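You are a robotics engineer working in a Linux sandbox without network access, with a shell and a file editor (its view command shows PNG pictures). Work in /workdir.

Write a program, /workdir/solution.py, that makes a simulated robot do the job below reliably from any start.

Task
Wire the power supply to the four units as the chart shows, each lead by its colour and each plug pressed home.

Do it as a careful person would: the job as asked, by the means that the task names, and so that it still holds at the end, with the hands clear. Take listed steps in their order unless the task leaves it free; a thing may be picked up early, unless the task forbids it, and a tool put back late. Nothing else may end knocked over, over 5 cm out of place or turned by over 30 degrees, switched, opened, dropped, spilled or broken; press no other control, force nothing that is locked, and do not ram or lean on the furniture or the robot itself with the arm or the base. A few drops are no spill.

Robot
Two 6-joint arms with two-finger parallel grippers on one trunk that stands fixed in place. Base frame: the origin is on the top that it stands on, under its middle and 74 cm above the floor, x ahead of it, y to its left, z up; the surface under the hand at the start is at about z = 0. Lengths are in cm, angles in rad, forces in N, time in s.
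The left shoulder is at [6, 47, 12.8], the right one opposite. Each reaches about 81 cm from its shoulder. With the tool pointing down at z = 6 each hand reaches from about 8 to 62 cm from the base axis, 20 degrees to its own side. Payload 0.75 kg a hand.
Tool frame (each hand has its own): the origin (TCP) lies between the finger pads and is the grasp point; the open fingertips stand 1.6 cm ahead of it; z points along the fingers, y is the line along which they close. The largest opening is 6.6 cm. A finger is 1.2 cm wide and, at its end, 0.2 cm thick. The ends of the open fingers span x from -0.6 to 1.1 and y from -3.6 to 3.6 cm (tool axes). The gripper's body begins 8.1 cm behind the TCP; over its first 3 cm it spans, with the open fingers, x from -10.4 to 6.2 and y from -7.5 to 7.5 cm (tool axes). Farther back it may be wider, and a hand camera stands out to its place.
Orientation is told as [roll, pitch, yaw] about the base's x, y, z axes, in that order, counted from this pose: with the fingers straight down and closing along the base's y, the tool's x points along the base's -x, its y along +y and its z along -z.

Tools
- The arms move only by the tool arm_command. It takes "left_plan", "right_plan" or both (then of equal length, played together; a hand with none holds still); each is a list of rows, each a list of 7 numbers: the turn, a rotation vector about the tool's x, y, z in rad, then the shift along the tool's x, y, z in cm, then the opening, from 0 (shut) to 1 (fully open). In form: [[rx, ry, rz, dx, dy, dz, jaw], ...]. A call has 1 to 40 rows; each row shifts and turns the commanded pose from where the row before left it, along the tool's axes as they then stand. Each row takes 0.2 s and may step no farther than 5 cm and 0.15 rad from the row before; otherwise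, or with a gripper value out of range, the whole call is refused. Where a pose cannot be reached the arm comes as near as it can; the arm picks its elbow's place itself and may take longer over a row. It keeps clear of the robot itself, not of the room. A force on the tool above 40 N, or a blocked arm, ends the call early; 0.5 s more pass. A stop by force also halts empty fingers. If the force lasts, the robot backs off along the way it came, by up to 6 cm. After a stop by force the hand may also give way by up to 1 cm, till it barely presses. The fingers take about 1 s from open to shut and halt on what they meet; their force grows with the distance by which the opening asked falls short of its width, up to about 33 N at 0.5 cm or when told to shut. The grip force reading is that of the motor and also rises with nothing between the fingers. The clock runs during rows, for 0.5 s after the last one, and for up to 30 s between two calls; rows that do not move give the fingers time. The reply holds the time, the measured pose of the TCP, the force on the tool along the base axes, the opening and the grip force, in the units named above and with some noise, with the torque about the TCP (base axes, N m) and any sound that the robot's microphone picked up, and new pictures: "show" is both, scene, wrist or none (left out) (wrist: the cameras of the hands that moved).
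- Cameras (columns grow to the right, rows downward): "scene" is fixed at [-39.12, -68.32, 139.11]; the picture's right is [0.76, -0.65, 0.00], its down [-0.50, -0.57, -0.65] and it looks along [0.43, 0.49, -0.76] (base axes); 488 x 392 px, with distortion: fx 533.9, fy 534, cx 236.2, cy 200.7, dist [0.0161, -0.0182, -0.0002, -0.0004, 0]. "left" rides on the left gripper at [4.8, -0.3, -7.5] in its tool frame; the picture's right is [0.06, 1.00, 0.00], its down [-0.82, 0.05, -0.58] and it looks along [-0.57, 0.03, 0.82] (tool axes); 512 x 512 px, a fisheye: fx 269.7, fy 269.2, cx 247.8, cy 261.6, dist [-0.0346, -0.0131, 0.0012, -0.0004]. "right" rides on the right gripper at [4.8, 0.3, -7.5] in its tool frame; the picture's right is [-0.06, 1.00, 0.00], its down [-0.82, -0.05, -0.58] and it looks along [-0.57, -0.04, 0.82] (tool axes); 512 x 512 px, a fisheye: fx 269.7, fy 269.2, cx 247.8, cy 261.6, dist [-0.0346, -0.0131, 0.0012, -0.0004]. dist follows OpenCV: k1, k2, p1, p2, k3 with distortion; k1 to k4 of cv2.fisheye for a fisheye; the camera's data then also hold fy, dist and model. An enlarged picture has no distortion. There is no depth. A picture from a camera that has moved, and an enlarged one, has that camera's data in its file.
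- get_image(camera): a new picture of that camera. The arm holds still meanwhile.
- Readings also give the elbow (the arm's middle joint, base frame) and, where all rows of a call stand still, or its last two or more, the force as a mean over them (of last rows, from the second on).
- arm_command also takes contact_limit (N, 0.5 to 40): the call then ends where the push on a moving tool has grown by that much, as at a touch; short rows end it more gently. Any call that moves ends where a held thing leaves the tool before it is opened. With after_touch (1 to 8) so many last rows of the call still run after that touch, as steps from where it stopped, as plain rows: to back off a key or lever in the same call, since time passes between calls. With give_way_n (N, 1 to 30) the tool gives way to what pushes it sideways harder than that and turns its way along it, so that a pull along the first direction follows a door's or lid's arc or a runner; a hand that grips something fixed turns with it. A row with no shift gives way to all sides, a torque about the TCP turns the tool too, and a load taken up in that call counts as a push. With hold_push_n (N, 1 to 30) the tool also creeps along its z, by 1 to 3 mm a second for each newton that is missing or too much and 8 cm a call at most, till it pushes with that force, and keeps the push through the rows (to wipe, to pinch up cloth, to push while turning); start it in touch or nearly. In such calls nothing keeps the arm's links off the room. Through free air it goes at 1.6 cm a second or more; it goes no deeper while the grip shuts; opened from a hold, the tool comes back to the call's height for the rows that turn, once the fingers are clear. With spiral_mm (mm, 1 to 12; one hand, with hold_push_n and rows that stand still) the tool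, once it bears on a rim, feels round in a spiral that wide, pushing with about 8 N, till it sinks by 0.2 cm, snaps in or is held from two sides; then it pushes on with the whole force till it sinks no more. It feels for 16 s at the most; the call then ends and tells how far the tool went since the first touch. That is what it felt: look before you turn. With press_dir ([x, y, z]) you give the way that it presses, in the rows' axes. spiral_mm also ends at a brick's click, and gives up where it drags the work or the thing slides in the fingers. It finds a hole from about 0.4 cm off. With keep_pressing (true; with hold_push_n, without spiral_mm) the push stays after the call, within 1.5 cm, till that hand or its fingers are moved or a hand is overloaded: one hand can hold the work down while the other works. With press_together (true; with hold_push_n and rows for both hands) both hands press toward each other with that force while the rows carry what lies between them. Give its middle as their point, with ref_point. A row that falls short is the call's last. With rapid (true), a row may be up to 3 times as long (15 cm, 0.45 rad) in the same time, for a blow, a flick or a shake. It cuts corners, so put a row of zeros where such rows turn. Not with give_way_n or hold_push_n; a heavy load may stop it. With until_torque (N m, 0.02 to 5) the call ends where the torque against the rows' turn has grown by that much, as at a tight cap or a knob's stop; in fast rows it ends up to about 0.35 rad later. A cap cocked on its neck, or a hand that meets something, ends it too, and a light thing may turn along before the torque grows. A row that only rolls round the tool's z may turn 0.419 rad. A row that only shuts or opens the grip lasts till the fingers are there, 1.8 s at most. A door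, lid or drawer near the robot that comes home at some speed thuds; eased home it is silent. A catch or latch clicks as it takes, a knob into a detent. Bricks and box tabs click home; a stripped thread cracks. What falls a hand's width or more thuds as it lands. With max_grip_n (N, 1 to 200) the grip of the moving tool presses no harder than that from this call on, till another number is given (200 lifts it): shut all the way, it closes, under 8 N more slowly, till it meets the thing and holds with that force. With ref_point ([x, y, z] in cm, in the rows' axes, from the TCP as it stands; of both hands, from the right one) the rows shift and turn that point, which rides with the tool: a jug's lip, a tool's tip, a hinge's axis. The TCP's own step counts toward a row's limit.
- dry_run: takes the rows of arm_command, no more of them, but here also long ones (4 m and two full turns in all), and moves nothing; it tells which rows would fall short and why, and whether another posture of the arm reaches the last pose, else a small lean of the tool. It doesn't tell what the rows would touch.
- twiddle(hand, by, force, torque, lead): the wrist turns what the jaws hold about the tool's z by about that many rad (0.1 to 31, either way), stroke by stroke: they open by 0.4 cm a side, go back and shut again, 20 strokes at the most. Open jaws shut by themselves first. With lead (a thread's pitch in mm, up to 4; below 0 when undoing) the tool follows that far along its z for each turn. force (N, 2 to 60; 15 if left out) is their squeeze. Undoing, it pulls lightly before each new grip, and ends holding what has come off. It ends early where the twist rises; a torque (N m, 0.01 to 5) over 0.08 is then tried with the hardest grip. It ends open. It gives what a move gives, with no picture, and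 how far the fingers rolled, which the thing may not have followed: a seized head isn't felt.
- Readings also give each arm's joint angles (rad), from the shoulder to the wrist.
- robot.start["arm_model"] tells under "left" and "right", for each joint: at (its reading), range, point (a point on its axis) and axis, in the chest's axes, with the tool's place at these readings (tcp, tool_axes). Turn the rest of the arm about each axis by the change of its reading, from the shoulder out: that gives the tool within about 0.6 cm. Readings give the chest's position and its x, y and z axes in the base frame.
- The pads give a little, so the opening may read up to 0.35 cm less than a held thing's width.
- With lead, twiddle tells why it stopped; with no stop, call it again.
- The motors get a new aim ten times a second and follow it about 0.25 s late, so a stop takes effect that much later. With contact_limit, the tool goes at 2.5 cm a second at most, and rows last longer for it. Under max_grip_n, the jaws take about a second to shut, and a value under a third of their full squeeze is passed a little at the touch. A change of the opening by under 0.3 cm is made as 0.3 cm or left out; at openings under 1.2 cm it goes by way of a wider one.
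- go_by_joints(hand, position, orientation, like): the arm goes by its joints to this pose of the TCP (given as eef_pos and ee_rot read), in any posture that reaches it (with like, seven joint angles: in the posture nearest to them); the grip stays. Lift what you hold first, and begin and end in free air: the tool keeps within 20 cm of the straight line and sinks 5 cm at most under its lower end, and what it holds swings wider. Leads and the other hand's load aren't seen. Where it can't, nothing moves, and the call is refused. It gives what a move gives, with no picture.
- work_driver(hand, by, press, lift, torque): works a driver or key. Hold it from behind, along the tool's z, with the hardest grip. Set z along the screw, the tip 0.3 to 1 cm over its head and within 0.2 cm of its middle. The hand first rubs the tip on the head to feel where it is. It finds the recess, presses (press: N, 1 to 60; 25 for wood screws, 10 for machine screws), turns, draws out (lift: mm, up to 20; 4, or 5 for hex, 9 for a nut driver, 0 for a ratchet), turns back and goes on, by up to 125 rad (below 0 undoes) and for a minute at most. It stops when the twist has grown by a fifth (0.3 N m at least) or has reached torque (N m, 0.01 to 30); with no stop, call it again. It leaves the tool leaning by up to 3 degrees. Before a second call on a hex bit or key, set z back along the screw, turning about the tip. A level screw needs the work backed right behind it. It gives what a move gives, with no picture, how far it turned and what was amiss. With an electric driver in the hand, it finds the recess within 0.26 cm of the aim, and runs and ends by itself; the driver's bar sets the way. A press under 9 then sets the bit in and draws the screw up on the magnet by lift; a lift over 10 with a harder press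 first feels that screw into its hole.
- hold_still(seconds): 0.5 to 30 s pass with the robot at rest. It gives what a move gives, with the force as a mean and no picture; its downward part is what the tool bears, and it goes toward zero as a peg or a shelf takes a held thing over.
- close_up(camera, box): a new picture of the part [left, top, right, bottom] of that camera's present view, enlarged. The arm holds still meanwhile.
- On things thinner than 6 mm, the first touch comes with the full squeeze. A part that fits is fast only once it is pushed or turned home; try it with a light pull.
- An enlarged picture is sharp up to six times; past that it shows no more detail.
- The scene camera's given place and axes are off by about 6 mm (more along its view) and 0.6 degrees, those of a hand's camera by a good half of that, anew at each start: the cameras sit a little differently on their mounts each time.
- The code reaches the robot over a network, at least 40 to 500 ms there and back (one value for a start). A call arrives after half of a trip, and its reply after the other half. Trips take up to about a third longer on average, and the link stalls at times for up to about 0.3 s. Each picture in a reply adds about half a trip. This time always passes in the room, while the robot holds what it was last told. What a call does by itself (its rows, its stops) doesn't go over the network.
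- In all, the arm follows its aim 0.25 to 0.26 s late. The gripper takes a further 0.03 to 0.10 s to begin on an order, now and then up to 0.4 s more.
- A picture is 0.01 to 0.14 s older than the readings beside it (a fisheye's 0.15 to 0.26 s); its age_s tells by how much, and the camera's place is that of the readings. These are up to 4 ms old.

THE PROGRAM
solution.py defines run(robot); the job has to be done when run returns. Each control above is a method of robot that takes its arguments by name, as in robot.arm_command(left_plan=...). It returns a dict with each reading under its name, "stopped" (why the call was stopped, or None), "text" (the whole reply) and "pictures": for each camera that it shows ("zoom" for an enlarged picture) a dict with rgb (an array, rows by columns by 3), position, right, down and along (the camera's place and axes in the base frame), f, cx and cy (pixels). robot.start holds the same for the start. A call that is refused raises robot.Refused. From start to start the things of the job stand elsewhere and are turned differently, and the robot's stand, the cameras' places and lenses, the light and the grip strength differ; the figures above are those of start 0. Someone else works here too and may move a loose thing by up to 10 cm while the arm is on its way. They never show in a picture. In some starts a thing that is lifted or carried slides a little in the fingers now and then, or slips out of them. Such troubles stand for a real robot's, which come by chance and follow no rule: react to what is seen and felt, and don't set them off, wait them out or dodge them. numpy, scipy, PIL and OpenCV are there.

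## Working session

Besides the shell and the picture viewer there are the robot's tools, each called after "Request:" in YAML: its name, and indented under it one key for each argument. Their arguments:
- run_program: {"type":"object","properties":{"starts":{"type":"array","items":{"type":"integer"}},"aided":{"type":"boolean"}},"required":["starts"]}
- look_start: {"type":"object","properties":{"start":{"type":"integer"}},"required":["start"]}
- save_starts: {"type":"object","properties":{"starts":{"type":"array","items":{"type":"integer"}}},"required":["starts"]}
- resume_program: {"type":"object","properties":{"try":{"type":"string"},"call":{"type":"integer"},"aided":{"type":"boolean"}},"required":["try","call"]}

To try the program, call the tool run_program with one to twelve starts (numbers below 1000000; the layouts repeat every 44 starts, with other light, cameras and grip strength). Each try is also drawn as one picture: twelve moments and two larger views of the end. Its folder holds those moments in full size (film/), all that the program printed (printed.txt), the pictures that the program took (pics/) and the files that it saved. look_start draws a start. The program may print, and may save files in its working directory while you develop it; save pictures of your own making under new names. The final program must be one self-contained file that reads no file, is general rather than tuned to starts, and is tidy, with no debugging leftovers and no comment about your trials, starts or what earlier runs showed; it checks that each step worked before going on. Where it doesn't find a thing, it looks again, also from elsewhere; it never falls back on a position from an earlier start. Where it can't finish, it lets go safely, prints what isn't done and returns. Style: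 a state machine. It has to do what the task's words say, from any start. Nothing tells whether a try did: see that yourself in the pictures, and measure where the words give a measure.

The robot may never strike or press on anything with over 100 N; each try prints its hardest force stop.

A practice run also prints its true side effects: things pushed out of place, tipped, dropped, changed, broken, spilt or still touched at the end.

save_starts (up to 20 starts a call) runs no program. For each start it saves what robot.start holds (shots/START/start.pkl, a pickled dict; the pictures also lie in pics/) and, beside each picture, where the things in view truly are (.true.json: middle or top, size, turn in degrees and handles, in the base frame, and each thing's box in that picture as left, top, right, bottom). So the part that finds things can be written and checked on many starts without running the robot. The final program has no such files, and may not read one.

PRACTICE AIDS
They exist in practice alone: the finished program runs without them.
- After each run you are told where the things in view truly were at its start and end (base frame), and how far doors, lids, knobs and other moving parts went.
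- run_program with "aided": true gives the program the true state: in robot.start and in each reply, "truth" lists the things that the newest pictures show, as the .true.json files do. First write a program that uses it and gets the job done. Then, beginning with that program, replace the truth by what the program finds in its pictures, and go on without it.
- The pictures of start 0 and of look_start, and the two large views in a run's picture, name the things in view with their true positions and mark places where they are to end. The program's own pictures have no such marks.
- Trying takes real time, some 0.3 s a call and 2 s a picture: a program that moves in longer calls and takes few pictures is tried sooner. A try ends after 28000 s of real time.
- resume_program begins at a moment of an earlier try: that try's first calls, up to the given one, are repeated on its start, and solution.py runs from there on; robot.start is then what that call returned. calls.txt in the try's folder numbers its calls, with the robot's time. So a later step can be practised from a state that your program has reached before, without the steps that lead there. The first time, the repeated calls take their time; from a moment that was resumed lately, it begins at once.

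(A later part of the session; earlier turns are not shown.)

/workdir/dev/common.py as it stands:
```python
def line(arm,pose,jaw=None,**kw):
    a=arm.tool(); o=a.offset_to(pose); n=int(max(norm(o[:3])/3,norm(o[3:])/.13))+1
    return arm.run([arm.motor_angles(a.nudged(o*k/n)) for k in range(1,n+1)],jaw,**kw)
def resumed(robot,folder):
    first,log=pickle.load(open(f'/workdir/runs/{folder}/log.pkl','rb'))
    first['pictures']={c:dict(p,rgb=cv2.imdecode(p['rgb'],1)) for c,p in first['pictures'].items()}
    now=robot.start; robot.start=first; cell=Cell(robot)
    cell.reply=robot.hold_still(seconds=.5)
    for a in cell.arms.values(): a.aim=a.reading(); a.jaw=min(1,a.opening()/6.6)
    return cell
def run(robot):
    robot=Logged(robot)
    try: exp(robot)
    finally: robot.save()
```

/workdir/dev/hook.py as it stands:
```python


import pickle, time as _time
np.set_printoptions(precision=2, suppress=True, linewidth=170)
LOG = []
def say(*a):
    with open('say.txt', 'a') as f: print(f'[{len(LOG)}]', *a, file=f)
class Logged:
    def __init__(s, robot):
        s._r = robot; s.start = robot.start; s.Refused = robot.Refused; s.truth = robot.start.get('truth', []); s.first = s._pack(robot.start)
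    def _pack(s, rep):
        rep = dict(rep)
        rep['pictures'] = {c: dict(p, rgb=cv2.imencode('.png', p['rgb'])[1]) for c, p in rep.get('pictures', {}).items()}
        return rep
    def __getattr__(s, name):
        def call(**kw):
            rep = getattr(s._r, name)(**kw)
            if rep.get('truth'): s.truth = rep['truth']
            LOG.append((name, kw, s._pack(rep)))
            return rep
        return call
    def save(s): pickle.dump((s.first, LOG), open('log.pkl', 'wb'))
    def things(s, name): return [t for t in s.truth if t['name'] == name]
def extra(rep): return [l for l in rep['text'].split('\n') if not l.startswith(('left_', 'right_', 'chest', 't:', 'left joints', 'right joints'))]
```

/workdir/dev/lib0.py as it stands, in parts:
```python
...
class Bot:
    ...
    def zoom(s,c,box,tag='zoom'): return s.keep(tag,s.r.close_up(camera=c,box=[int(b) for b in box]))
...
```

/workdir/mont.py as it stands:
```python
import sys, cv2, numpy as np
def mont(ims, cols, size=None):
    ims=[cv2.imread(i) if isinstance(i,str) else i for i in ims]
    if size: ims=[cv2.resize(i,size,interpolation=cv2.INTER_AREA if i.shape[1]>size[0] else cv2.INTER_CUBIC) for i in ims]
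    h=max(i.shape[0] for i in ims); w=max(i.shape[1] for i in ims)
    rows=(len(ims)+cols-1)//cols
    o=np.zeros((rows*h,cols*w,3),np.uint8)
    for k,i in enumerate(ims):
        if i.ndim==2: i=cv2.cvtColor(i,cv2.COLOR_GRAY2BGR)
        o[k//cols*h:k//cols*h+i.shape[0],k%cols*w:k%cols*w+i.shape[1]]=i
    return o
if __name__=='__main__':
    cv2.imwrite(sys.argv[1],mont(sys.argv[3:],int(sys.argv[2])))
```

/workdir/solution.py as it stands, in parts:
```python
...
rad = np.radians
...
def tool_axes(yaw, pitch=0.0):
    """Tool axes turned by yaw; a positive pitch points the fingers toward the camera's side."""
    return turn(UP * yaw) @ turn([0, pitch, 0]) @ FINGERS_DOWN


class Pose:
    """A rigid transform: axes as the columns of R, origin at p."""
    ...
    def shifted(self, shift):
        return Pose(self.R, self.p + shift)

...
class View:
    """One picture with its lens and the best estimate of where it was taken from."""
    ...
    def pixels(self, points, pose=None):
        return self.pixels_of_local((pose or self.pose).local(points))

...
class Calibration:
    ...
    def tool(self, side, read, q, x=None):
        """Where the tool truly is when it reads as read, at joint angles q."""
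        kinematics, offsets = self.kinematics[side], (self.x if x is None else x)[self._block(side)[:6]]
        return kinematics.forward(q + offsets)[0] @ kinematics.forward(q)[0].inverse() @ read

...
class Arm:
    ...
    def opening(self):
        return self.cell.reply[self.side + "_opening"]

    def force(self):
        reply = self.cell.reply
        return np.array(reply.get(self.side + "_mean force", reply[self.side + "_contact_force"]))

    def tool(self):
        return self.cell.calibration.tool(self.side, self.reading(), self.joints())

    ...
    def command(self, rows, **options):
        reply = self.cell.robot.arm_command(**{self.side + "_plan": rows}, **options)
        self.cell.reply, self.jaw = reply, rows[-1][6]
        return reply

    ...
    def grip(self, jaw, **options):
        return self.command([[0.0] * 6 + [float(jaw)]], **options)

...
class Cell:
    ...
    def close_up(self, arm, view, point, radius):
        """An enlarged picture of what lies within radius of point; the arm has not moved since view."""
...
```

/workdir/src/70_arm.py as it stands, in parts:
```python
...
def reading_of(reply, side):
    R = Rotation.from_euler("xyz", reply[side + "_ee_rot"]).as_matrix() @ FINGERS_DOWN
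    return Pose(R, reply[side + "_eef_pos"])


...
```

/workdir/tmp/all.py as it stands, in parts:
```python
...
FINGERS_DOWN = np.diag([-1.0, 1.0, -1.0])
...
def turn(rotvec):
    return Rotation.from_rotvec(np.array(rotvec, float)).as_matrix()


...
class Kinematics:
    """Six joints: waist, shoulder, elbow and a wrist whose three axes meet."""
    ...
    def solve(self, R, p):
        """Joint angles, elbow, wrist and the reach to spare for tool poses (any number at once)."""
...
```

```bash
cd /workdir; cat runs/011_start15/say.txt; python mont.py tmp/m0.png 4 runs/011_start15/pics/*zoom.png; python -c "
import cv2; i=cv2.imread('tmp/m0.png'); cv2.imwrite('tmp/m.png',cv2.resize(i,None,fx=.65,fy=.65,interpolation=cv2.INTER_AREA))"
```

```text
[2] ['the left tool went since the first touch: [0.08, 0.04, -0.38]']
[4] spiral 0 [30.0, 1.0, 6.4] 3 S [30.1   1.08  4.6 ] tool [29.32  0.98  6.97] [-1.29  1.53 10.83] 1.14
[8] open 0 [30.0, 1.0, 6.4] 3 S [30.1   1.08  4.6 ] tool [28.36  0.78  6.4 ] [1.33 2.56 3.82] 2.95
[13] over 11 [30.0, 0.9, 6.4] 3 S [30.1   1.08  4.6 ] tool [29.86  1.29 12.73] [-8.3 14.3 -3.8] 2.95
[16] 0.412222854980971
[19] around 6 [30.0, 0.9, 6.4] 2 S [30.1   1.08  4.6 ] tool [30.04  0.84  7.45] [ 0.9 -2.   4.5] 2.95
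[22] grip 7 [29.9, 0.9, 6.4] 1 S [30.1   1.08  4.6 ] tool [30.08  0.89  7.35] [-0.9   1.47  4.14] 1.17
[23] [] [ 1.47 -2.95 14.32]
[25] push 7 [29.9, 0.8, 6.4] 2 S [30.1   1.08  4.6 ] tool [30.1   0.84  7.33] [ 1.47 -2.95 14.32] 1.17
[26] [] [-0.14  0.03 21.4 ]
[28] push 7 [29.9, 0.8, 6.4] 4 S [30.1   1.08  4.6 ] tool [30.11  0.75  7.3 ] [-0.14  0.03 21.4 ] 1.17
[29] [] [-2.69  4.39 27.1 ]
[31] push 5 [29.9, 0.7, 6.3] 5 S [30.1   1.08  4.6 ] tool [30.07  0.4   6.42] [-2.69  4.39 27.1 ] 1.17
```

View /workdir/tmp/m.png

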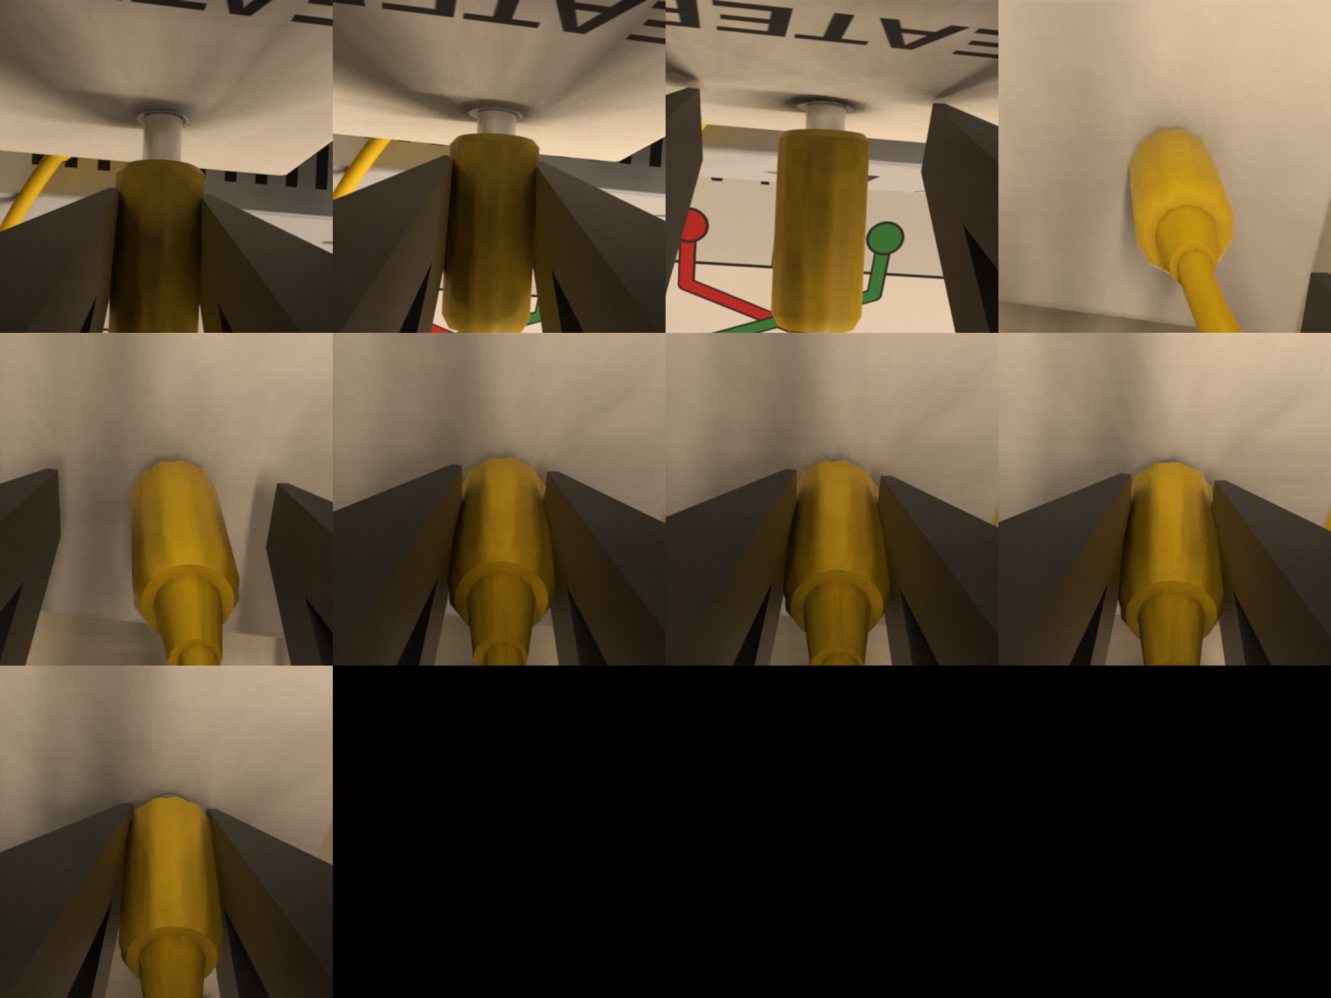

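```bash
cd /workdir; tail -34 runs/011_start15/calls.txt | tr '\n' ';'; cat > dev/e9.py <<'EOF'
def exp(robot):
    cell=resumed(robot,'009_start15'); L=cell.arms['left']; cal=cell.calibration; L.jaw=0
    cal.x,cal.cov,_,_,_,S=pickle.load(open('/workdir/runs/011_start15/state.pkl','rb'))
    def look(tag):
        robot.get_image(camera='left'); t=max(robot.things('yellow plug'),key=lambda t:t['centre'][2]); say(tag,t['centre'],t['tilt'],'tool',L.tool().p,L.force(),L.opening()); return t
    look('start')
    for i in range(12):
        r=L.command([[0,0,0,0,0,-.25,0]]+[[0.]*7]*3); say(extra(r),r['stopped'],L.tool().p,L.force())
        if i%2: look('pull')
EOF
cat src/*.py dev/hook.py dev/common.py dev/e9.py > solution.py
```

```text
31 50.0 s arm_command;32 50.4 s get_image;33 50.9 s close_up;34 52.6 s hold_still;35 70.0 s arm_command;36 70.4 s get_image;37 71.0 s close_up;38 72.2 s arm_command;39 73.5 s arm_command;40 73.9 s get_image;41 74.5 s close_up;42 76.0 s arm_command;43 77.0 s go_by_joints;44 80.7 s arm_command;45 81.0 s get_image;46 81.7 s close_up;47 83.3 s arm_command;48 84.4 s arm_command;49 85.5 s arm_command;50 87.1 s arm_command;51 87.5 s get_image;52 88.2 s close_up;53 89.9 s arm_command;54 90.2 s get_image;55 90.8 s close_up;56 93.5 s arm_command;57 93.9 s get_image;58 94.5 s close_up;59 97.2 s arm_command;60 97.5 s get_image;61 98.1 s close_up;62 100.8 s arm_command;63 101.2 s get_image;64 101.8 s close_up;
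```

Request:
resume_program:
  try: "011_start15"
  call: 55
  aided: true

```text
start 15: the program ran to its end; ended at 117 s after 20 calls; force stops 0; side effects: rack yellow c is still touched; rack yellow lead is still touched; picture: runs/012_start15/film.png
truly, at the start (base frame, cm): red lead middle [37.4, -15.4, 0.3]; red plug middle [31.6, -8.4, 0.7], turned 53.0 degrees; red plug middle [29.0, -11.8, 0.7], turned 53.0 degrees; blue lead middle [46.5, 44.8, 0.3]; blue plug middle [37.4, 43.8, 0.7], turned 110.0 degrees; blue plug middle [38.8, 39.9, 0.7], turned 110.0 degrees; yellow lead middle [41.3, 29.2, 0.3]; yellow plug middle [32.9, 32.7, 0.7], turned 81.0 degrees; yellow plug middle [32.2, 28.6, 0.7], turned 81.0 degrees; green lead middle [27.4, -15.7, 0.3]; green plug middle [18.6, -12.8, 0.7], turned 90.0 degrees; green plug middle [18.6, -16.9, 0.7], turned 90.0 degrees; machine base middle [34.9, 10.4, 2.3], turned -95.0 degrees; wiring chart middle [59.6, 0.1, 13.3], turned -95.0 degrees; new temperature probe middle [29.7, -34.8, 2.8], turned -95.0 degrees; probe holder middle [29.7, -34.8, 1.2], turned -95.0 degrees
truly, at the end (base frame, cm): red lead middle [37.4, -15.4, 0.3]; red plug middle [31.6, -8.4, 0.7], turned 53.0 degrees; red plug middle [29.0, -11.8, 0.7], turned 53.0 degrees; blue lead middle [46.5, 44.8, 0.3]; blue plug middle [37.4, 43.8, 0.7], turned 110.0 degrees; blue plug middle [38.8, 39.9, 0.7], turned 110.0 degrees; yellow lead middle [32.4, -3.2, 6.6]; yellow plug middle [29.8, 1.1, 7.4], turned 97.0 degrees; yellow plug middle [33.3, 5.6, 1.7], turned 10.0 degrees; green lead middle [27.4, -15.7, 0.3]; green plug middle [18.6, -12.8, 0.7], turned 90.0 degrees; green plug middle [18.6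, -16.9, 0.7], turned 90.0 degrees; machine base middle [34.7, 10.6, 2.3], turned -96.0 degrees; new temperature probe middle [29.7, -34.8, 2.8], turned -95.0 degrees; probe holder middle [29.7, -34.8, 1.2], turned -95.0 degrees; wiring chart middle [59.6, 0.1, 13.3], turned -95.0 degrees
```

```bash
cd /workdir; cat runs/012_start15/say.txt
```

```text
[2] start [29.9, 0.9, 6.4] 1 tool [30.12  0.88  7.35] [-0.54  1.08  4.06] 1.17
[3] [] None [30.12  0.88  7.35] [-1.69  3.35  2.68]
[4] [] None [30.12  0.88  7.35] [-6.19 10.21 -3.33]
[5] pull [29.9, 0.9, 6.4] 1 tool [30.12  0.88  7.35] [-6.19 10.21 -3.33] 1.17
[6] [] None [30.13  0.88  7.36] [-5.19  8.85 -6.05]
[7] [] None [30.13  0.89  7.36] [-4.93  9.11 -8.46]
[8] pull [29.9, 0.9, 6.4] 1 tool [30.13  0.89  7.36] [-4.93  9.11 -8.46] 1.17
[9] [] None [30.14  0.88  7.36] [ -6.2   10.67 -10.87]
[10] [] None [30.    1.01  7.37] [ -6.48  11.3  -12.98]
[11] pull [29.8, 1.0, 6.4] 1 tool [30.    1.01  7.37] [ -6.48  11.3  -12.98] 1.17
[12] [] None [29.96  1.04  7.38] [ -8.32  14.19 -14.66]
[13] [] None [29.87  1.09  7.39] [ -6.36  10.98 -14.84]
[14] pull [29.6, 1.1, 6.4] 0 tool [29.87  1.09  7.39] [ -6.36  10.98 -14.84] 1.17
[15] [] None [29.81  1.11  7.56] [ -5.98   9.88 -14.1 ]
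[16] [] None [29.9   1.01  8.04] [-1.28  1.41 -5.82]
[17] pull [29.6, 1.1, 7.1] 0 tool [29.9   1.01  8.04] [-1.28  1.41 -5.82] 1.17
[18] [] None [30.06  1.08  8.21] [ 0.18 -0.81 -6.15]
[19] [] None [30.05  1.07  8.35] [ 0.55 -1.3  -6.56]
[20] pull [29.8, 1.1, 7.4] 0 tool [30.05  1.07  8.35] [ 0.55 -1.3  -6.56] 1.17
```

```bash
cd /workdir; cat > dev/e10.py <<'EOF'
def exp(robot):
    cell=resumed(robot,'009_start15'); L=cell.arms['left']; cal=cell.calibration; L.jaw=0
    cal.x,cal.cov,_,_,_,S=pickle.load(open('/workdir/runs/011_start15/state.pkl','rb'))
    def look(tag):
        v=cell.look(L); cell.close_up(L,v,S+[0,0,2],2.5); t=max(robot.things('yellow plug'),key=lambda t:t['centre'][2]); say(tag,t['centre'],t['tilt'],'tool',L.tool().p,L.force(),L.opening()); return t
    L.grip(.35); L.command([[0,0,0,0,0,-3.0,.35]]); L.grip(0); look('relief')
    for f in (20,30):
        r=L.command([[0.]*7]*12,hold_push_n=f); say(extra(r),L.force()); look('push')
    for i in range(3):
        r=L.command([[0,0,0,0,0,.1,0]]*3); say(extra(r),r['stopped'],L.force(),L.tool().p)
        if r['stopped']: break
    look('more')
EOF
cat src/*.py dev/hook.py dev/common.py dev/e10.py > solution.py
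```

```text
(no output)
```

Request:
resume_program:
  try: "011_start15"
  call: 55
  aided: true

```text
start 15: the program ran to its end; ended at 113 s after 17 calls; force stops 0; side effects: rack yellow c is still touched; rack yellow lead is still touched; picture: runs/013_start15/film.png
truly, at the start (base frame, cm): red lead middle [37.4, -15.4, 0.3]; red plug middle [31.6, -8.4, 0.7], turned 53.0 degrees; red plug middle [29.0, -11.8, 0.7], turned 53.0 degrees; blue lead middle [46.5, 44.8, 0.3]; blue plug middle [37.4, 43.8, 0.7], turned 110.0 degrees; blue plug middle [38.8, 39.9, 0.7], turned 110.0 degrees; yellow lead middle [41.3, 29.2, 0.3]; yellow plug middle [32.9, 32.7, 0.7], turned 81.0 degrees; yellow plug middle [32.2, 28.6, 0.7], turned 81.0 degrees; green lead middle [27.4, -15.7, 0.3]; green plug middle [18.6, -12.8, 0.7], turned 90.0 degrees; green plug middle [18.6, -16.9, 0.7], turned 90.0 degrees; machine base middle [34.9, 10.4, 2.3], turned -95.0 degrees; wiring chart middle [59.6, 0.1, 13.3], turned -95.0 degrees; new temperature probe middle [29.7, -34.8, 2.8], turned -95.0 degrees; probe holder middle [29.7, -34.8, 1.2], turned -95.0 degrees
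truly, at the end (base frame, cm): red lead middle [37.4, -15.4, 0.3]; red plug middle [31.6, -8.4, 0.7], turned 53.0 degrees; red plug middle [29.0, -11.8, 0.7], turned 53.0 degrees; blue lead middle [46.5, 44.8, 0.3]; blue plug middle [37.4, 43.8, 0.7], turned 110.0 degrees; blue plug middle [38.8, 39.9, 0.7], turned 110.0 degrees; yellow lead middle [33.1, -3.9, 5.0]; yellow plug middle [29.9, 0.6, 6.3], turned 99.0 degrees; yellow plug middle [33.6, 5.4, 1.7], turned -5.0 degrees; green lead middle [27.4, -15.7, 0.3]; green plug middle [18.6, -12.8, 0.7], turned 90.0 degrees; green plug middle [18.6, -16.9, 0.7], turned 90.0 degrees; machine base middle [34.9, 10.4, 2.3], turned -95.0 degrees; new temperature probe middle [29.7, -34.8, 2.8], turned -95.0 degrees; probe holder middle [29.7, -34.8, 1.2], turned -95.0 degrees; wiring chart middle [59.6, 0.1, 13.3], turned -95.0 degrees
```

```bash
cd /workdir; cat runs/013_start15/say.txt; python mont.py tmp/m.png 4 $(ls runs/013_start15/pics/*zoom.png | tail -4)
```

```text
[6] relief [29.8, 0.9, 6.4] 2 tool [30.08  1.14  8.89] [-0.49  0.16 -1.54] 1.12
[7] [] [ 0.79 -2.42 17.19]
[9] push [30.0, 0.6, 6.4] 8 tool [30.16  0.78  8.79] [ 0.79 -2.42 17.19] 1.14
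[10] [] [-3.44  5.66 30.06]
[12] push [29.9, 0.6, 6.3] 10 tool [30.16  0.5   8.21] [-3.44  5.66 30.06] 1.17
[13] [] None [-7.3 11.2 28.4] [30.09  0.31  7.62]
[14] [] None [-2.3  2.7 28.5] [30.07  0.23  7.3 ]
[15] [] None [-3.7  3.8 29.8] [30.06  0.22  7.17]
[17] more [29.9, 0.6, 6.3] 10 tool [30.06  0.21  7.17] [-3.7  3.8 29.8] 1.17
```

```bash
cd /workdir; cat > dev/e10.py <<'EOF'
def exp(robot):
    cell=resumed(robot,'009_start15'); L=cell.arms['left']; cal=cell.calibration; L.jaw=0
    cal.x,cal.cov,_,_,_,S=pickle.load(open('/workdir/runs/011_start15/state.pkl','rb'))
    def look(tag,z=True):
        v=cell.look(L)
        if z: cell.close_up(L,v,S+[0,0,2],2.5)
        t=max(robot.things('yellow plug'),key=lambda t:t['centre'][2]); say(tag,t['centre'],t['tilt'],'tool',L.tool().p,L.force(),L.opening()); return t
    P=L.tool().p.copy()
    L.grip(.35); L.command([[0,0,0,0,0,-3.9,.35]]); L.grip(0); look('relief')
    for i in range(16):
        d=np.r_[(P-L.tool().p)[:2]*.9,-.45 if L.force()[2]<28 else -.25]@L.tool().R
        r=L.command([[0,0,0,*(d/2),0]]*2+[[0.]*7]*3); say(extra(r),r['stopped'],L.force(),L.tool().p,L.opening())
        if r['stopped']: break
        if i%4==3: look('push',False)
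    look('more')
EOF
cat src/*.py dev/hook.py dev/common.py dev/e10.py > solution.py
```

```text
(no output)
```

Request:
resume_program:
  try: "011_start15"
  call: 55
  aided: true

```text
start 15: the program ran to its end; ended at 127 s after 25 calls; force stops 1, the hardest at 40 N; side effects: rack yellow c is still touched; rack yellow lead is still touched; picture: runs/014_start15/film.png
truly, at the start (base frame, cm): red lead middle [37.4, -15.4, 0.3]; red plug middle [31.6, -8.4, 0.7], turned 53.0 degrees; red plug middle [29.0, -11.8, 0.7], turned 53.0 degrees; blue lead middle [46.5, 44.8, 0.3]; blue plug middle [37.4, 43.8, 0.7], turned 110.0 degrees; blue plug middle [38.8, 39.9, 0.7], turned 110.0 degrees; yellow lead middle [41.3, 29.2, 0.3]; yellow plug middle [32.9, 32.7, 0.7], turned 81.0 degrees; yellow plug middle [32.2, 28.6, 0.7], turned 81.0 degrees; green lead middle [27.4, -15.7, 0.3]; green plug middle [18.6, -12.8, 0.7], turned 90.0 degrees; green plug middle [18.6, -16.9, 0.7], turned 90.0 degrees; machine base middle [34.9, 10.4, 2.3], turned -95.0 degrees; wiring chart middle [59.6, 0.1, 13.3], turned -95.0 degrees; new temperature probe middle [29.7, -34.8, 2.8], turned -95.0 degrees; probe holder middle [29.7, -34.8, 1.2], turned -95.0 degrees
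truly, at the end (base frame, cm): red lead middle [37.4, -15.4, 0.3]; red plug middle [31.6, -8.4, 0.7], turned 53.0 degrees; red plug middle [29.0, -11.8, 0.7], turned 53.0 degrees; blue lead middle [46.5, 44.8, 0.3]; blue plug middle [37.4, 43.8, 0.7], turned 110.0 degrees; blue plug middle [38.8, 39.9, 0.7], turned 110.0 degrees; yellow lead middle [33.3, -3.5, 6.5]; yellow plug middle [29.9, 0.7, 6.4], turned 98.0 degrees; yellow plug middle [33.7, 5.4, 1.7], turned 166.0 degrees; green lead middle [27.4, -15.7, 0.3]; green plug middle [18.6, -12.8, 0.7], turned 90.0 degrees; green plug middle [18.6, -16.9, 0.7], turned 90.0 degrees; machine base middle [34.9, 10.4, 2.3], turned -95.0 degrees; new temperature probe middle [29.7, -34.8, 2.8], turned -95.0 degrees; probe holder middle [29.7, -34.8, 1.2], turned -95.0 degrees; wiring chart middle [59.6, 0.1, 13.3], turned -95.0 degrees
```

```bash
cd /workdir; cat runs/014_start15/say.txt; python mont.py tmp/m.png 4 $(ls runs/014_start15/pics/*zoom.png | tail -2)
```

```text
[6] relief [29.9, 0.9, 6.4] 0 tool [30.19  1.1   9.85] [-2.77  4.36 -4.13] 0.51
[7] [] None [-4.97 10.07 -0.18] [30.19  1.07  9.85] 0.51
[8] [] None [-8.66 17.35  0.23] [30.2   0.9   9.85] 0.51
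[9] [] None [ 3.55 -5.39 10.69] [30.28  0.68  9.84] 0.51
[10] [] None [ 4.94 -7.62 13.52] [30.26  0.69  9.83] 0.51
[11] push [30.0, 0.6, 6.4] 8 tool [30.26  0.69  9.83] [ 4.94 -7.62 13.52] 0.51
[12] [] None [ 5.86 -8.9  14.74] [30.23  0.72  9.83] 0.51
[13] [] None [  6.52 -10.07  17.38] [30.19  0.78  9.82] 0.51
[14] [] None [ 5.43 -8.11 20.62] [30.15  0.82  9.82] 0.51
[15] [] None [ 5.44 -8.07 24.63] [30.13  0.86  9.83] 0.51
[16] push [29.9, 0.7, 6.4] 6 tool [30.13  0.86  9.83] [ 5.44 -8.07 24.63] 0.51
[17] [] None [ 5.79 -9.15 28.32] [30.12  0.86  9.81] 0.51
[18] [] None [ 6.04 -8.85 31.6 ] [30.14  0.78  9.79] 0.51
[19] [] None [  6.55 -10.38  32.04] [30.14  0.77  9.78] 0.51
[20] [] None [  7.42 -12.12  33.48] [30.13  0.79  9.77] 0.51
[21] push [29.9, 0.6, 6.4] 7 tool [30.13  0.79  9.77] [  7.42 -12.12  33.48] 0.51
[22] [] None [  7.12 -11.73  35.85] [30.13  0.79  9.76] 0.51
[23] ['stops so far: 1, the hardest at 40 N', 'stopped in row 3 (left hand): the force on the tool passed its limit at 40 N (the readings are from after the stop); the commanded pose is now the measured one'] stopped in row 3 (left hand): the force on the tool passed its limit at 40 N (the readings are from after the stop); the commanded pose is now the measured one [-2.   6.1  0.7] [30.1   0.85  9.66] 0.55
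[25] more [29.9, 0.7, 6.4] 6 tool [30.1   0.85  9.66] [-2.   6.1  0.7] 0.55
```

```bash
cd /workdir; cat > dev/e11.py <<'EOF'
def exp(robot):
    cell=resumed(robot,'009_start15'); L=cell.arms['left']; cal=cell.calibration; L.jaw=0
    cal.x,cal.cov,_,_,_,S=pickle.load(open('/workdir/runs/011_start15/state.pkl','rb'))
    first,log=pickle.load(open(f'/workdir/runs/009_start15/log.pkl','rb'))
    scene=View(robot.start['pictures']['scene'])
    def look(tag):
        m=scene.pixels(L.tool().p*[1,1,.7]); robot.close_up(camera='scene',box=[int(m[0]-55),int(m[1]-55),int(m[0]+55),int(m[1]+55)])
        say(tag,L.tool().p,[(t['centre'],t['yaw'],t['tilt']) for t in robot.things('yellow plug')],[t['centre'] for t in robot.things('yellow lead')])
    G=L.tool(); look('start')
    for y in (4,8,12,16):
        line(L,G.shifted([-y*.6,y*.8,1.5])); look('drag')
    R=tool_axes(rad(0),rad(-52)); P=np.array([28,34,0.])
    line(L,Pose(G.R,P+[0,0,7.5])); look('raised')
    line(L,Pose(R,P+[0,0,7.5])); look('upright')
    line(L,Pose(R,P+[0,0,12])); look('upright')
    line(L,Pose(R,P+[0,0,18])); look('upright')
    line(L,Pose(R,P+[0,0,26])); look('upright')
    line(L,Pose(R,P+[0,0,7.5])); look('down')
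    line(L,Pose(R,P+[-8,0,7.5])); look('back')
    line(L,Pose(R,P+[-8,-8,7.5])); look('right')
EOF
cat src/*.py dev/hook.py dev/common.py dev/e11.py > solution.py
```

```text
(no output)
```

Request:
resume_program:
  try: "009_start15"
  call: 17
  aided: true

```text
start 15: the program ran to its end; ended at 60 s after 26 calls; force stops 0; side effects: rack yellow c is still touched; picture: runs/015_start15/film.png
truly, at the start (base frame, cm): red lead middle [37.4, -15.4, 0.3]; red plug middle [31.6, -8.4, 0.7], turned 53.0 degrees; red plug middle [29.0, -11.8, 0.7], turned 53.0 degrees; blue lead middle [46.5, 44.8, 0.3]; blue plug middle [37.4, 43.8, 0.7], turned 110.0 degrees; blue plug middle [38.8, 39.9, 0.7], turned 110.0 degrees; yellow lead middle [41.3, 29.2, 0.3]; yellow plug middle [32.9, 32.7, 0.7], turned 81.0 degrees; yellow plug middle [32.2, 28.6, 0.7], turned 81.0 degrees; green lead middle [27.4, -15.7, 0.3]; green plug middle [18.6, -12.8, 0.7], turned 90.0 degrees; green plug middle [18.6, -16.9, 0.7], turned 90.0 degrees; machine base middle [34.9, 10.4, 2.3], turned -95.0 degrees; wiring chart middle [59.6, 0.1, 13.3], turned -95.0 degrees; new temperature probe middle [29.7, -34.8, 2.8], turned -95.0 degrees; probe holder middle [29.7, -34.8, 1.2], turned -95.0 degrees
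truly, at the end (base frame, cm): red lead middle [37.4, -15.4, 0.3]; red plug middle [31.6, -8.4, 0.7], turned 53.0 degrees; red plug middle [29.0, -11.8, 0.7], turned 53.0 degrees; blue lead middle [46.4, 45.0, 0.3]; blue plug middle [37.4, 43.8, 0.7], turned 110.0 degrees; blue plug middle [38.2, 42.0, 0.7], turned 96.0 degrees; yellow lead middle [22.9, 22.6, 6.1]; yellow plug middle [20.3, 26.4, 6.6], turned 97.0 degrees; yellow plug middle [27.6, 31.3, 0.8], turned 114.0 degrees; green lead middle [27.4, -15.7, 0.3]; green plug middle [18.6, -12.8, 0.7], turned 90.0 degrees; green plug middle [18.6, -16.9, 0.7], turned 90.0 degrees; new temperature probe middle [29.7, -34.8, 2.8], turned -95.0 degrees; machine base middle [34.9, 10.4, 2.3], turned -95.0 degrees; probe holder middle [29.7, -34.8, 1.2], turned -95.0 degrees; head cover middle [26.1, -54.8, 6.7], turned -95.0 degrees
```

```bash
cd /workdir; cat runs/015_start15/say.txt; python -c "
from mont import *; import glob
cv2.imwrite('tmp/m.png',mont(sorted(glob.glob('runs/015_start15/pics/*zoom.png'))[-13:],5,(330,330)))"
```

```text
[2] start [33.76 32.54  1.43] [([32.9, 32.6, 0.7], 81.0, 90), ([32.2, 28.6, 0.7], 81.0, 90)] [[41.3, 29.2, 0.3]]
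[4] drag [31.33 35.79  2.4 ] [([30.3, 35.9, 1.7], 82.0, 91), ([31.4, 28.5, 0.7], 97.0, 90)] [[39.7, 32.5, 0.6]]
[6] drag [28.89 38.95  2.58] [([27.9, 39.0, 1.8], 82.0, 91), ([30.7, 28.4, 0.7], 116.0, 90)] [[37.7, 35.4, 0.6]]
[8] drag [26.51 42.01  2.66] [([25.5, 42.1, 1.9], 82.0, 91), ([29.7, 28.0, 0.7], 130.0, 90)] [[35.5, 37.2, 0.7]]
[10] drag [24.16 45.23  2.8 ] [([23.1, 45.3, 2.0], 82.0, 90), ([28.4, 27.6, 0.7], 146.0, 90)] [[32.8, 38.9, 0.9]]
[12] raised [27.83 34.07  7.44] [([26.9, 34.0, 6.7], 82.0, 90), ([28.3, 26.7, 0.7], 108.0, 90)] [[36.1, 31.9, 2.7]]
[14] upright [27.95 33.99  7.63] [([28.4, 34.0, 7.2], 96.0, 0), ([27.0, 26.3, 2.1], 125.0, 25)] [[30.7, 28.7, 12.3]]
[16] upright [27.86 34.21 11.58] [([28.2, 34.2, 11.2], 96.0, 1), ([26.8, 26.2, 2.2], 117.0, 17)] [[29.9, 27.8, 13.9]]
[18] upright [27.78 34.57 17.38] [([28.1, 34.5, 17.0], 96.0, 1), ([28.3, 28.2, 2.3], 106.0, 6)] [[29.5, 28.3, 15.8]]
[20] upright [27.77 34.25 25.33] [([28.0, 34.2, 25.0], 96.0, 1), ([28.4, 28.3, 7.1], 109.0, 2)] [[29.4, 28.6, 21.5]]
[22] down [28.   33.96  7.73] [([28.4, 33.9, 7.2], 96.0, 0), ([29.3, 29.9, 1.6], 109.0, 49)] [[30.9, 27.2, 10.7]]
[24] back [19.91 33.99  7.46] [([20.2, 34.0, 6.9], 97.0, 0), ([27.5, 32.0, 1.1], 84.0, 67)] [[21.1, 27.9, 8.4]]
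[26] right [19.9  26.52  7.21] [([20.3, 26.4, 6.6], 97.0, 1), ([27.6, 31.3, 0.8], 114.0, 82)] [[22.9, 22.6, 6.1]]
```

View /workdir/tmp/m.png

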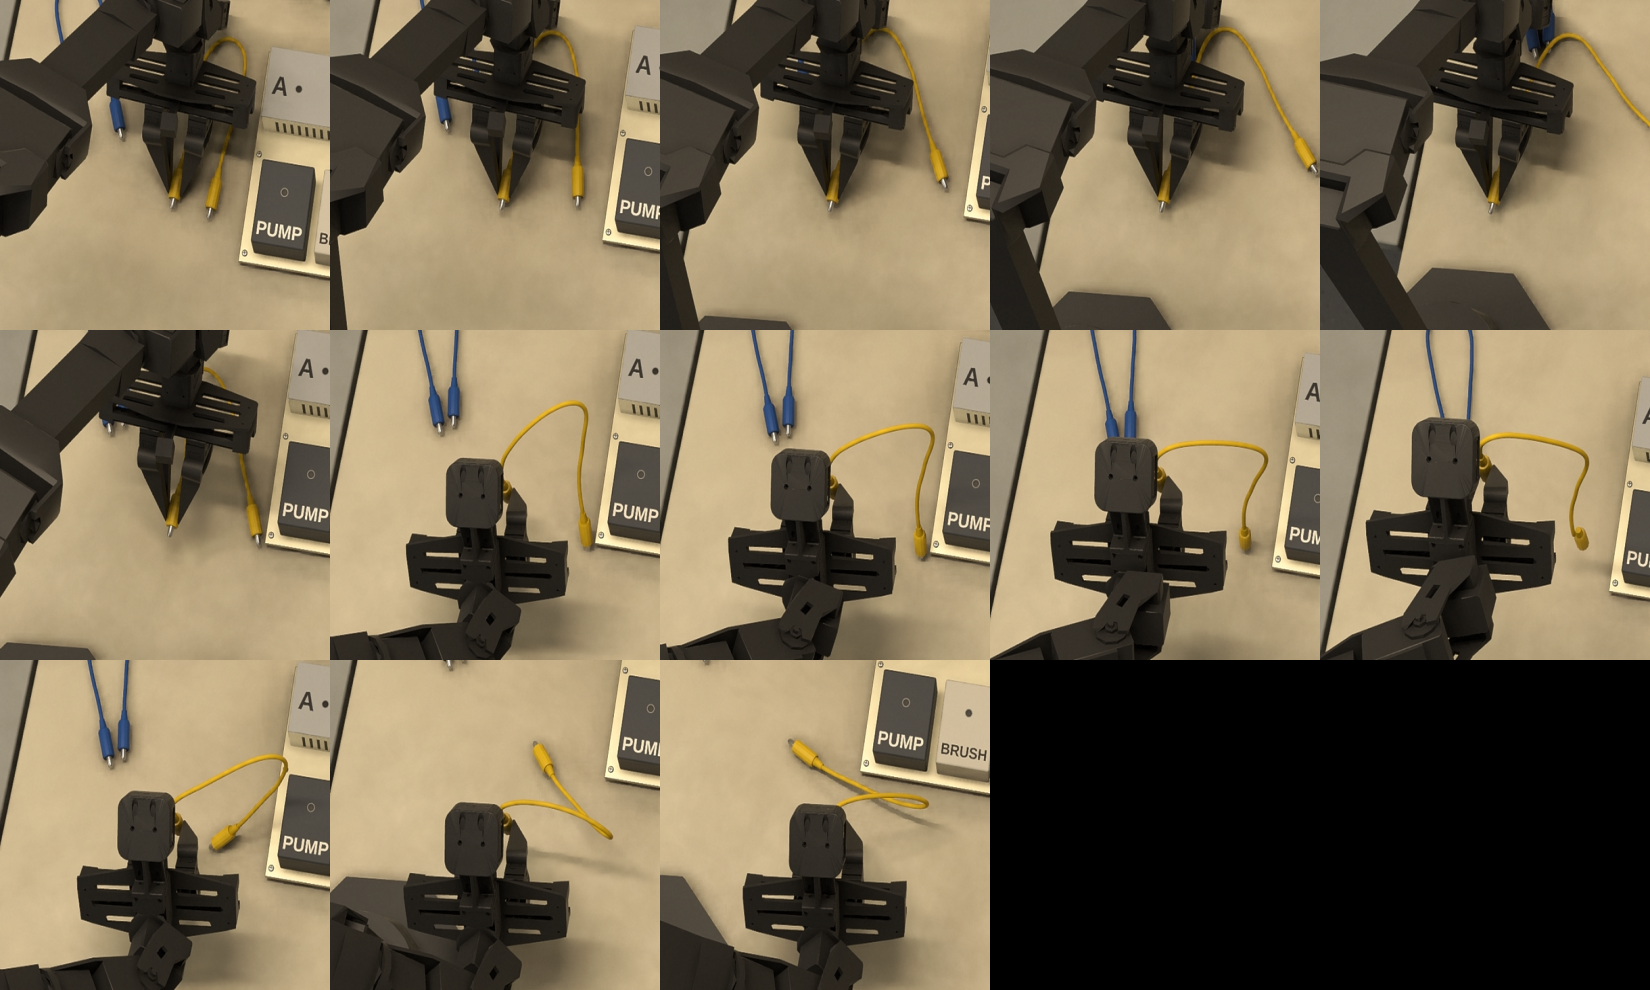

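```bash
cd /workdir; cat dev/load.py; cat > dev/t_slack.py <<'EOF'
import sys; sys.path.insert(0,'dev')
from load import *
def lg(f):
    first,log=pickle.load(open(f'runs/{f}/log.pkl','rb')); return first,log
first,log=lg('009_start15')
chest=Pose(np.eye(3),first['chest position']); K=Kinematics(first['arm_model']['left'],chest)
print(K.low,K.high)
aim=reading_of(first,'left'); last=K.solve(aim.R,aim.p)[0]; lastc=last
for i,(n,kw,r) in enumerate(log[:54]):
    if n=='go_by_joints': aim=Pose(Rotation.from_euler('xyz',kw['orientation']).as_matrix()@FINGERS_DOWN,kw['position'])
    elif n=='arm_command' and 'left_plan' in kw:
        for row in kw['left_plan']: aim=aim@Pose(turn(row[:3]),row[3:6])
    else: continue
    rd=reading_of(r,'left'); q=K.solve(rd.R,rd.p)[0]; qc=K.solve(aim.R,aim.p)[0]
    np.set_printoptions(precision=0,suppress=True,linewidth=200,formatter={'float':lambda x:f'{x:6.1f}'})
    print(i+1,'dcmd',1000*(qc-lastc),'moved',1000*(q-last),'lead',1000*(qc-q),'q5 %.2f'%q[4]); last=q; lastc=qc
EOF
python dev/t_slack.py
```

```text
import glob,pickle,sys,json,time
sys.path.insert(0,'/workdir')
exec(compile(''.join(open(f).read() for f in sorted(glob.glob('/workdir/src/*.py'))),'/workdir/tmp/all.py','exec'))
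open('/workdir/tmp/all.py','w').write(''.join(open(f).read() for f in sorted(glob.glob('/workdir/src/*.py'))))
from mont import mont
np.set_printoptions(precision=2,suppress=True,linewidth=170)
def read_pose(r,h): return Pose(Rotation.from_euler('xyz',r[h+'_ee_rot']).as_matrix()@FINGERS_DOWN,r[h+'_eef_pos'])
def truth(rep,name): return [t for t in rep.get('truth',[]) if t['name']==name]
def base_pose(t): return Pose(turn(UP*rad(t['yaw'])),[*t['centre'][:2],0])
[-3.05 -1.82  0.03 -3.05 -1.83 -3.05] [3.05 1.22 3.11 3.05 2.2  3.05]
2 dcmd [ 352.2  733.3 -714.8  336.6  264.3  456.7] moved [ 348.4  733.6 -714.6  322.4  267.6  449.7] lead [   3.8   -0.3   -0.3   14.2   -3.3    7.1] q5 2.03
4 dcmd [ 121.9 -250.4  507.0 -415.9 -397.8 -1524.6] moved [ 125.7 -227.5  498.7 -404.5 -393.1 -1512.6] lead [   0.0  -23.2    8.0    2.7   -8.1   -4.9] q5 1.64
6 dcmd [ -53.9  -94.9  144.9  107.1 -186.7 2385.9] moved [ -56.1  -92.3  139.5  106.2 -186.0 2376.5] lead [   2.2  -25.9   13.4    3.6   -8.8    4.5] q5 1.46
8 dcmd [ 455.5 -193.6  599.9 -932.1 -404.2  100.7] moved [ 457.1 -195.0  606.6 -931.8 -404.5  115.0] lead [   0.5  -24.4    6.7    3.3   -8.5   -9.8] q5 1.05
10 dcmd [-924.8  228.4 -379.2 1079.6  791.2 -1612.7] moved [-922.8  202.0 -373.4 1078.8  778.9 -1619.1] lead [  -1.5    2.1    0.9    4.1    3.8   -3.5] q5 1.83
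11 dcmd [  -0.0  139.4   95.4   -4.2 -232.4  -33.9] moved [   2.0  125.6   95.9   -2.9 -226.2  -33.4] lead [  -3.6   15.9    0.4    2.7   -2.5   -4.0] q5 1.60
12 dcmd [  -2.0   16.9    9.1    3.0  -16.9   -4.8] moved [  -0.7   24.6    4.5    1.2  -14.7   -5.2] lead [  -4.8    8.1    5.1    4.5   -4.7   -3.6] q5 1.59
13 dcmd [  -2.2   -4.0  -12.4   -0.0    1.4    1.6] moved [  -4.4    1.4   -1.6    3.4   -0.4   -1.8] lead [  -2.6    2.8   -5.7    1.1   -3.0   -0.2] q5 1.59
14 dcmd [   5.1   -8.5    7.0   -6.6    0.4    3.7] moved [   2.2    0.7   -1.0   -3.9    0.9    8.6] lead [   0.4   -6.5    2.3   -1.6   -3.5   -5.2] q5 1.59
15 dcmd [  -2.6   -5.0    5.2    7.1   -2.3  -10.8] moved [   0.1    0.2   -0.1    2.8   -0.3  -16.1] lead [  -2.3  -11.7    7.7    2.7   -5.5    0.2] q5 1.59
16 dcmd [  -0.6   36.9    8.2   -4.9  -27.4    9.3] moved [  -1.0   18.2    5.7   -2.4  -26.4    6.0] lead [  -1.9    7.0   10.2    0.1   -6.4    3.5] q5 1.56
17 dcmd [   0.0    0.0    0.0    0.0    0.0    0.0] moved [   0.1    2.6    1.4    0.5   -1.1    1.7] lead [  -2.0    4.4    8.7   -0.4   -5.3    1.8] q5 1.56
18 dcmd [   2.3 -175.6 -112.7    5.7  277.2   34.9] moved [  -3.4 -152.9 -102.9    2.6  276.5   31.8] lead [   3.7  -18.3   -1.1    2.7   -4.6    5.0] q5 1.84
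19 dcmd [ 770.4 -668.0  856.3 -1285.3 -892.3 1656.4] moved [ 769.3 -687.1  845.9 -1281.1 -896.2 1658.4] lead [   4.8    0.8    9.3   -1.5   -0.6    2.9] q5 0.94
20 dcmd [ 248.1  802.7 -992.3  152.8  282.3  -66.9] moved [ 252.3  802.4 -975.2  139.9  287.5  -58.9] lead [   0.6    1.1   -7.7   11.4   -5.8   -5.1] q5 1.23
21 dcmd [   0.0   59.4   45.9  -37.4  -56.5   96.4] moved [   0.6   60.0   30.0  -29.9  -49.6   85.4] lead [   0.1    0.5    8.2    3.9  -12.7    6.0] q5 1.18
22 dcmd [  -1.5   14.4   13.1   -5.9  -13.1   16.4] moved [  -0.1   16.4    8.5   -5.5  -13.5   12.6] lead [  -1.3   -1.5   12.8    3.5  -12.3    9.8] q5 1.17
23 dcmd [   0.4  -30.5    3.6    7.8   -5.5    4.0] moved [  -0.6   -3.4    9.6    0.8  -10.2    9.7] lead [  -0.3  -28.6    6.8   10.5   -7.6    4.1] q5 1.16
24 dcmd [   1.3   -3.8  -20.0    3.3    8.6   -9.8] moved [  -0.3   -1.5   -9.0    5.8    4.7  -10.6] lead [   1.3  -30.9   -4.2    8.0   -3.7    4.8] q5 1.16
25 dcmd [   1.2   -2.6   19.2   -6.9   -6.2   10.7] moved [   0.2   -5.1   10.6   -2.9   -5.0   11.8] lead [   2.4  -28.4    4.3    3.9   -4.9    3.6] q5 1.16
28 dcmd [   2.1   38.2    7.1  -11.9  -13.1   17.3] moved [   1.8    4.2   12.5  -14.4   -8.6   13.6] lead [   2.7    5.5   -1.1    6.4   -9.4    7.3] q5 1.15
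31 dcmd [  -1.8   10.6  -11.7   -6.2   -7.5   14.2] moved [   1.9    9.9   -8.8   -7.1   -2.1   11.1] lead [  -1.0    6.2   -4.0    7.4  -14.8   10.5] q5 1.14
34 dcmd [  -1.9  -32.3    8.3   13.2   12.5  -22.6] moved [  -0.9   -1.9    2.6    0.6   -3.7   -0.2] lead [  -1.9  -24.2    1.7   20.0    1.3  -11.9] q5 1.14
35 dcmd [   0.0    0.0    0.0    0.0    0.0    0.0] moved [   0.0    1.3   -1.6   10.3    4.5   -5.6] lead [  -1.9  -25.5    3.3    9.6   -3.1   -6.3] q5 1.15
38 dcmd [  35.5  -48.0  -33.9   37.0   84.4  -72.5] moved [  28.6  -43.7  -25.1   38.6   77.5  -78.2] lead [   5.0  -29.8   -5.6    8.0    3.8   -0.5] q5 1.22
39 dcmd [  -3.6   30.1    6.1  -10.1   -3.1    1.6] moved [   1.1    8.5   -1.4    1.5    4.7   -1.3] lead [   0.3   -8.2    2.0   -3.6   -3.9    2.4] q5 1.23
40 dcmd [-351.6   89.7 -547.8 1000.8  345.8 -2350.2] moved [-348.4   88.2 -528.8  996.5  337.0 -2344.6] lead [  -2.9   -6.8  -17.0    0.7    4.9   -3.3] q5 1.56
41 dcmd [   0.0    6.5   72.2    0.0  -78.7   -0.0] moved [   0.3    7.5   51.0   -0.8  -65.6   -3.3] lead [  -3.1   -7.7    4.2    1.5   -8.2    0.0] q5 1.50
42 dcmd [  -2.0  -14.7   18.8    1.2  -19.1    0.4] moved [  -1.9   -0.9   28.7    1.4  -26.1    1.4] lead [  -3.3  -21.6   -5.7    1.3   -1.2   -0.9] q5 1.47
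43 dcmd [   0.1   -3.6  -25.5   -2.7    8.3   -2.9] moved [  -0.5    1.3  -25.3    0.9   13.3   -2.3] lead [  -2.6  -26.5   -6.0   -2.3   -6.1   -1.5] q5 1.49
44 dcmd [   0.1   -4.7   26.7   -2.6  -14.3    4.4] moved [   0.2   -0.3   21.4   -3.0  -17.2    5.1] lead [  -2.8  -30.9   -0.6   -1.9   -3.2   -2.3] q5 1.47
45 dcmd [  -0.8   -4.4  -22.4    5.8   11.5   -7.9] moved [  -0.1   -0.5  -15.9    0.3   11.3   -7.9] lead [  -3.4  -34.7   -7.2    3.6   -3.0   -2.3] q5 1.48
46 dcmd [  -0.4   -4.0   22.3    0.4   -9.5    9.2] moved [  -2.3   -0.9   17.1    4.9  -10.3   -2.1] lead [  -1.5  -37.8   -2.0   -0.9   -2.2    9.0] q5 1.47
50 dcmd [   3.2   38.5   53.0   -7.8  -73.5    3.5] moved [   0.8    7.3   52.4   -6.7  -72.7   13.0] lead [   0.9   -6.6   -1.5   -2.0   -3.0   -0.4] q5 1.40
53 dcmd [   0.0    0.0    0.0    0.0    0.0    0.0] moved [   0.2   -0.4    5.8   -3.2   -3.6    1.7] lead [   0.7   -6.2   -7.3    1.1    0.6   -2.2] q5 1.39
```

```bash
cd /workdir; ls shots/0 shots/0/pics; python -c "
from mont import *; import glob
cv2.imwrite('tmp/m.png',mont([glob.glob(f'shots/{i}/pics/*left.png')[0] for i in range(20)],5,(340,340)))
cv2.imwrite('tmp/m2.png',mont([glob.glob(f'shots/{i}/pics/*scene.png')[0] for i in range(20)],5,(366,294)))"
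```

```text
shots/0:
pics
start.pkl

shots/0/pics:
000_left.json
000_left.png
000_left.true.json
000_right.json
000_right.png
000_right.true.json
000_scene.json
000_scene.png
000_scene.true.json
```

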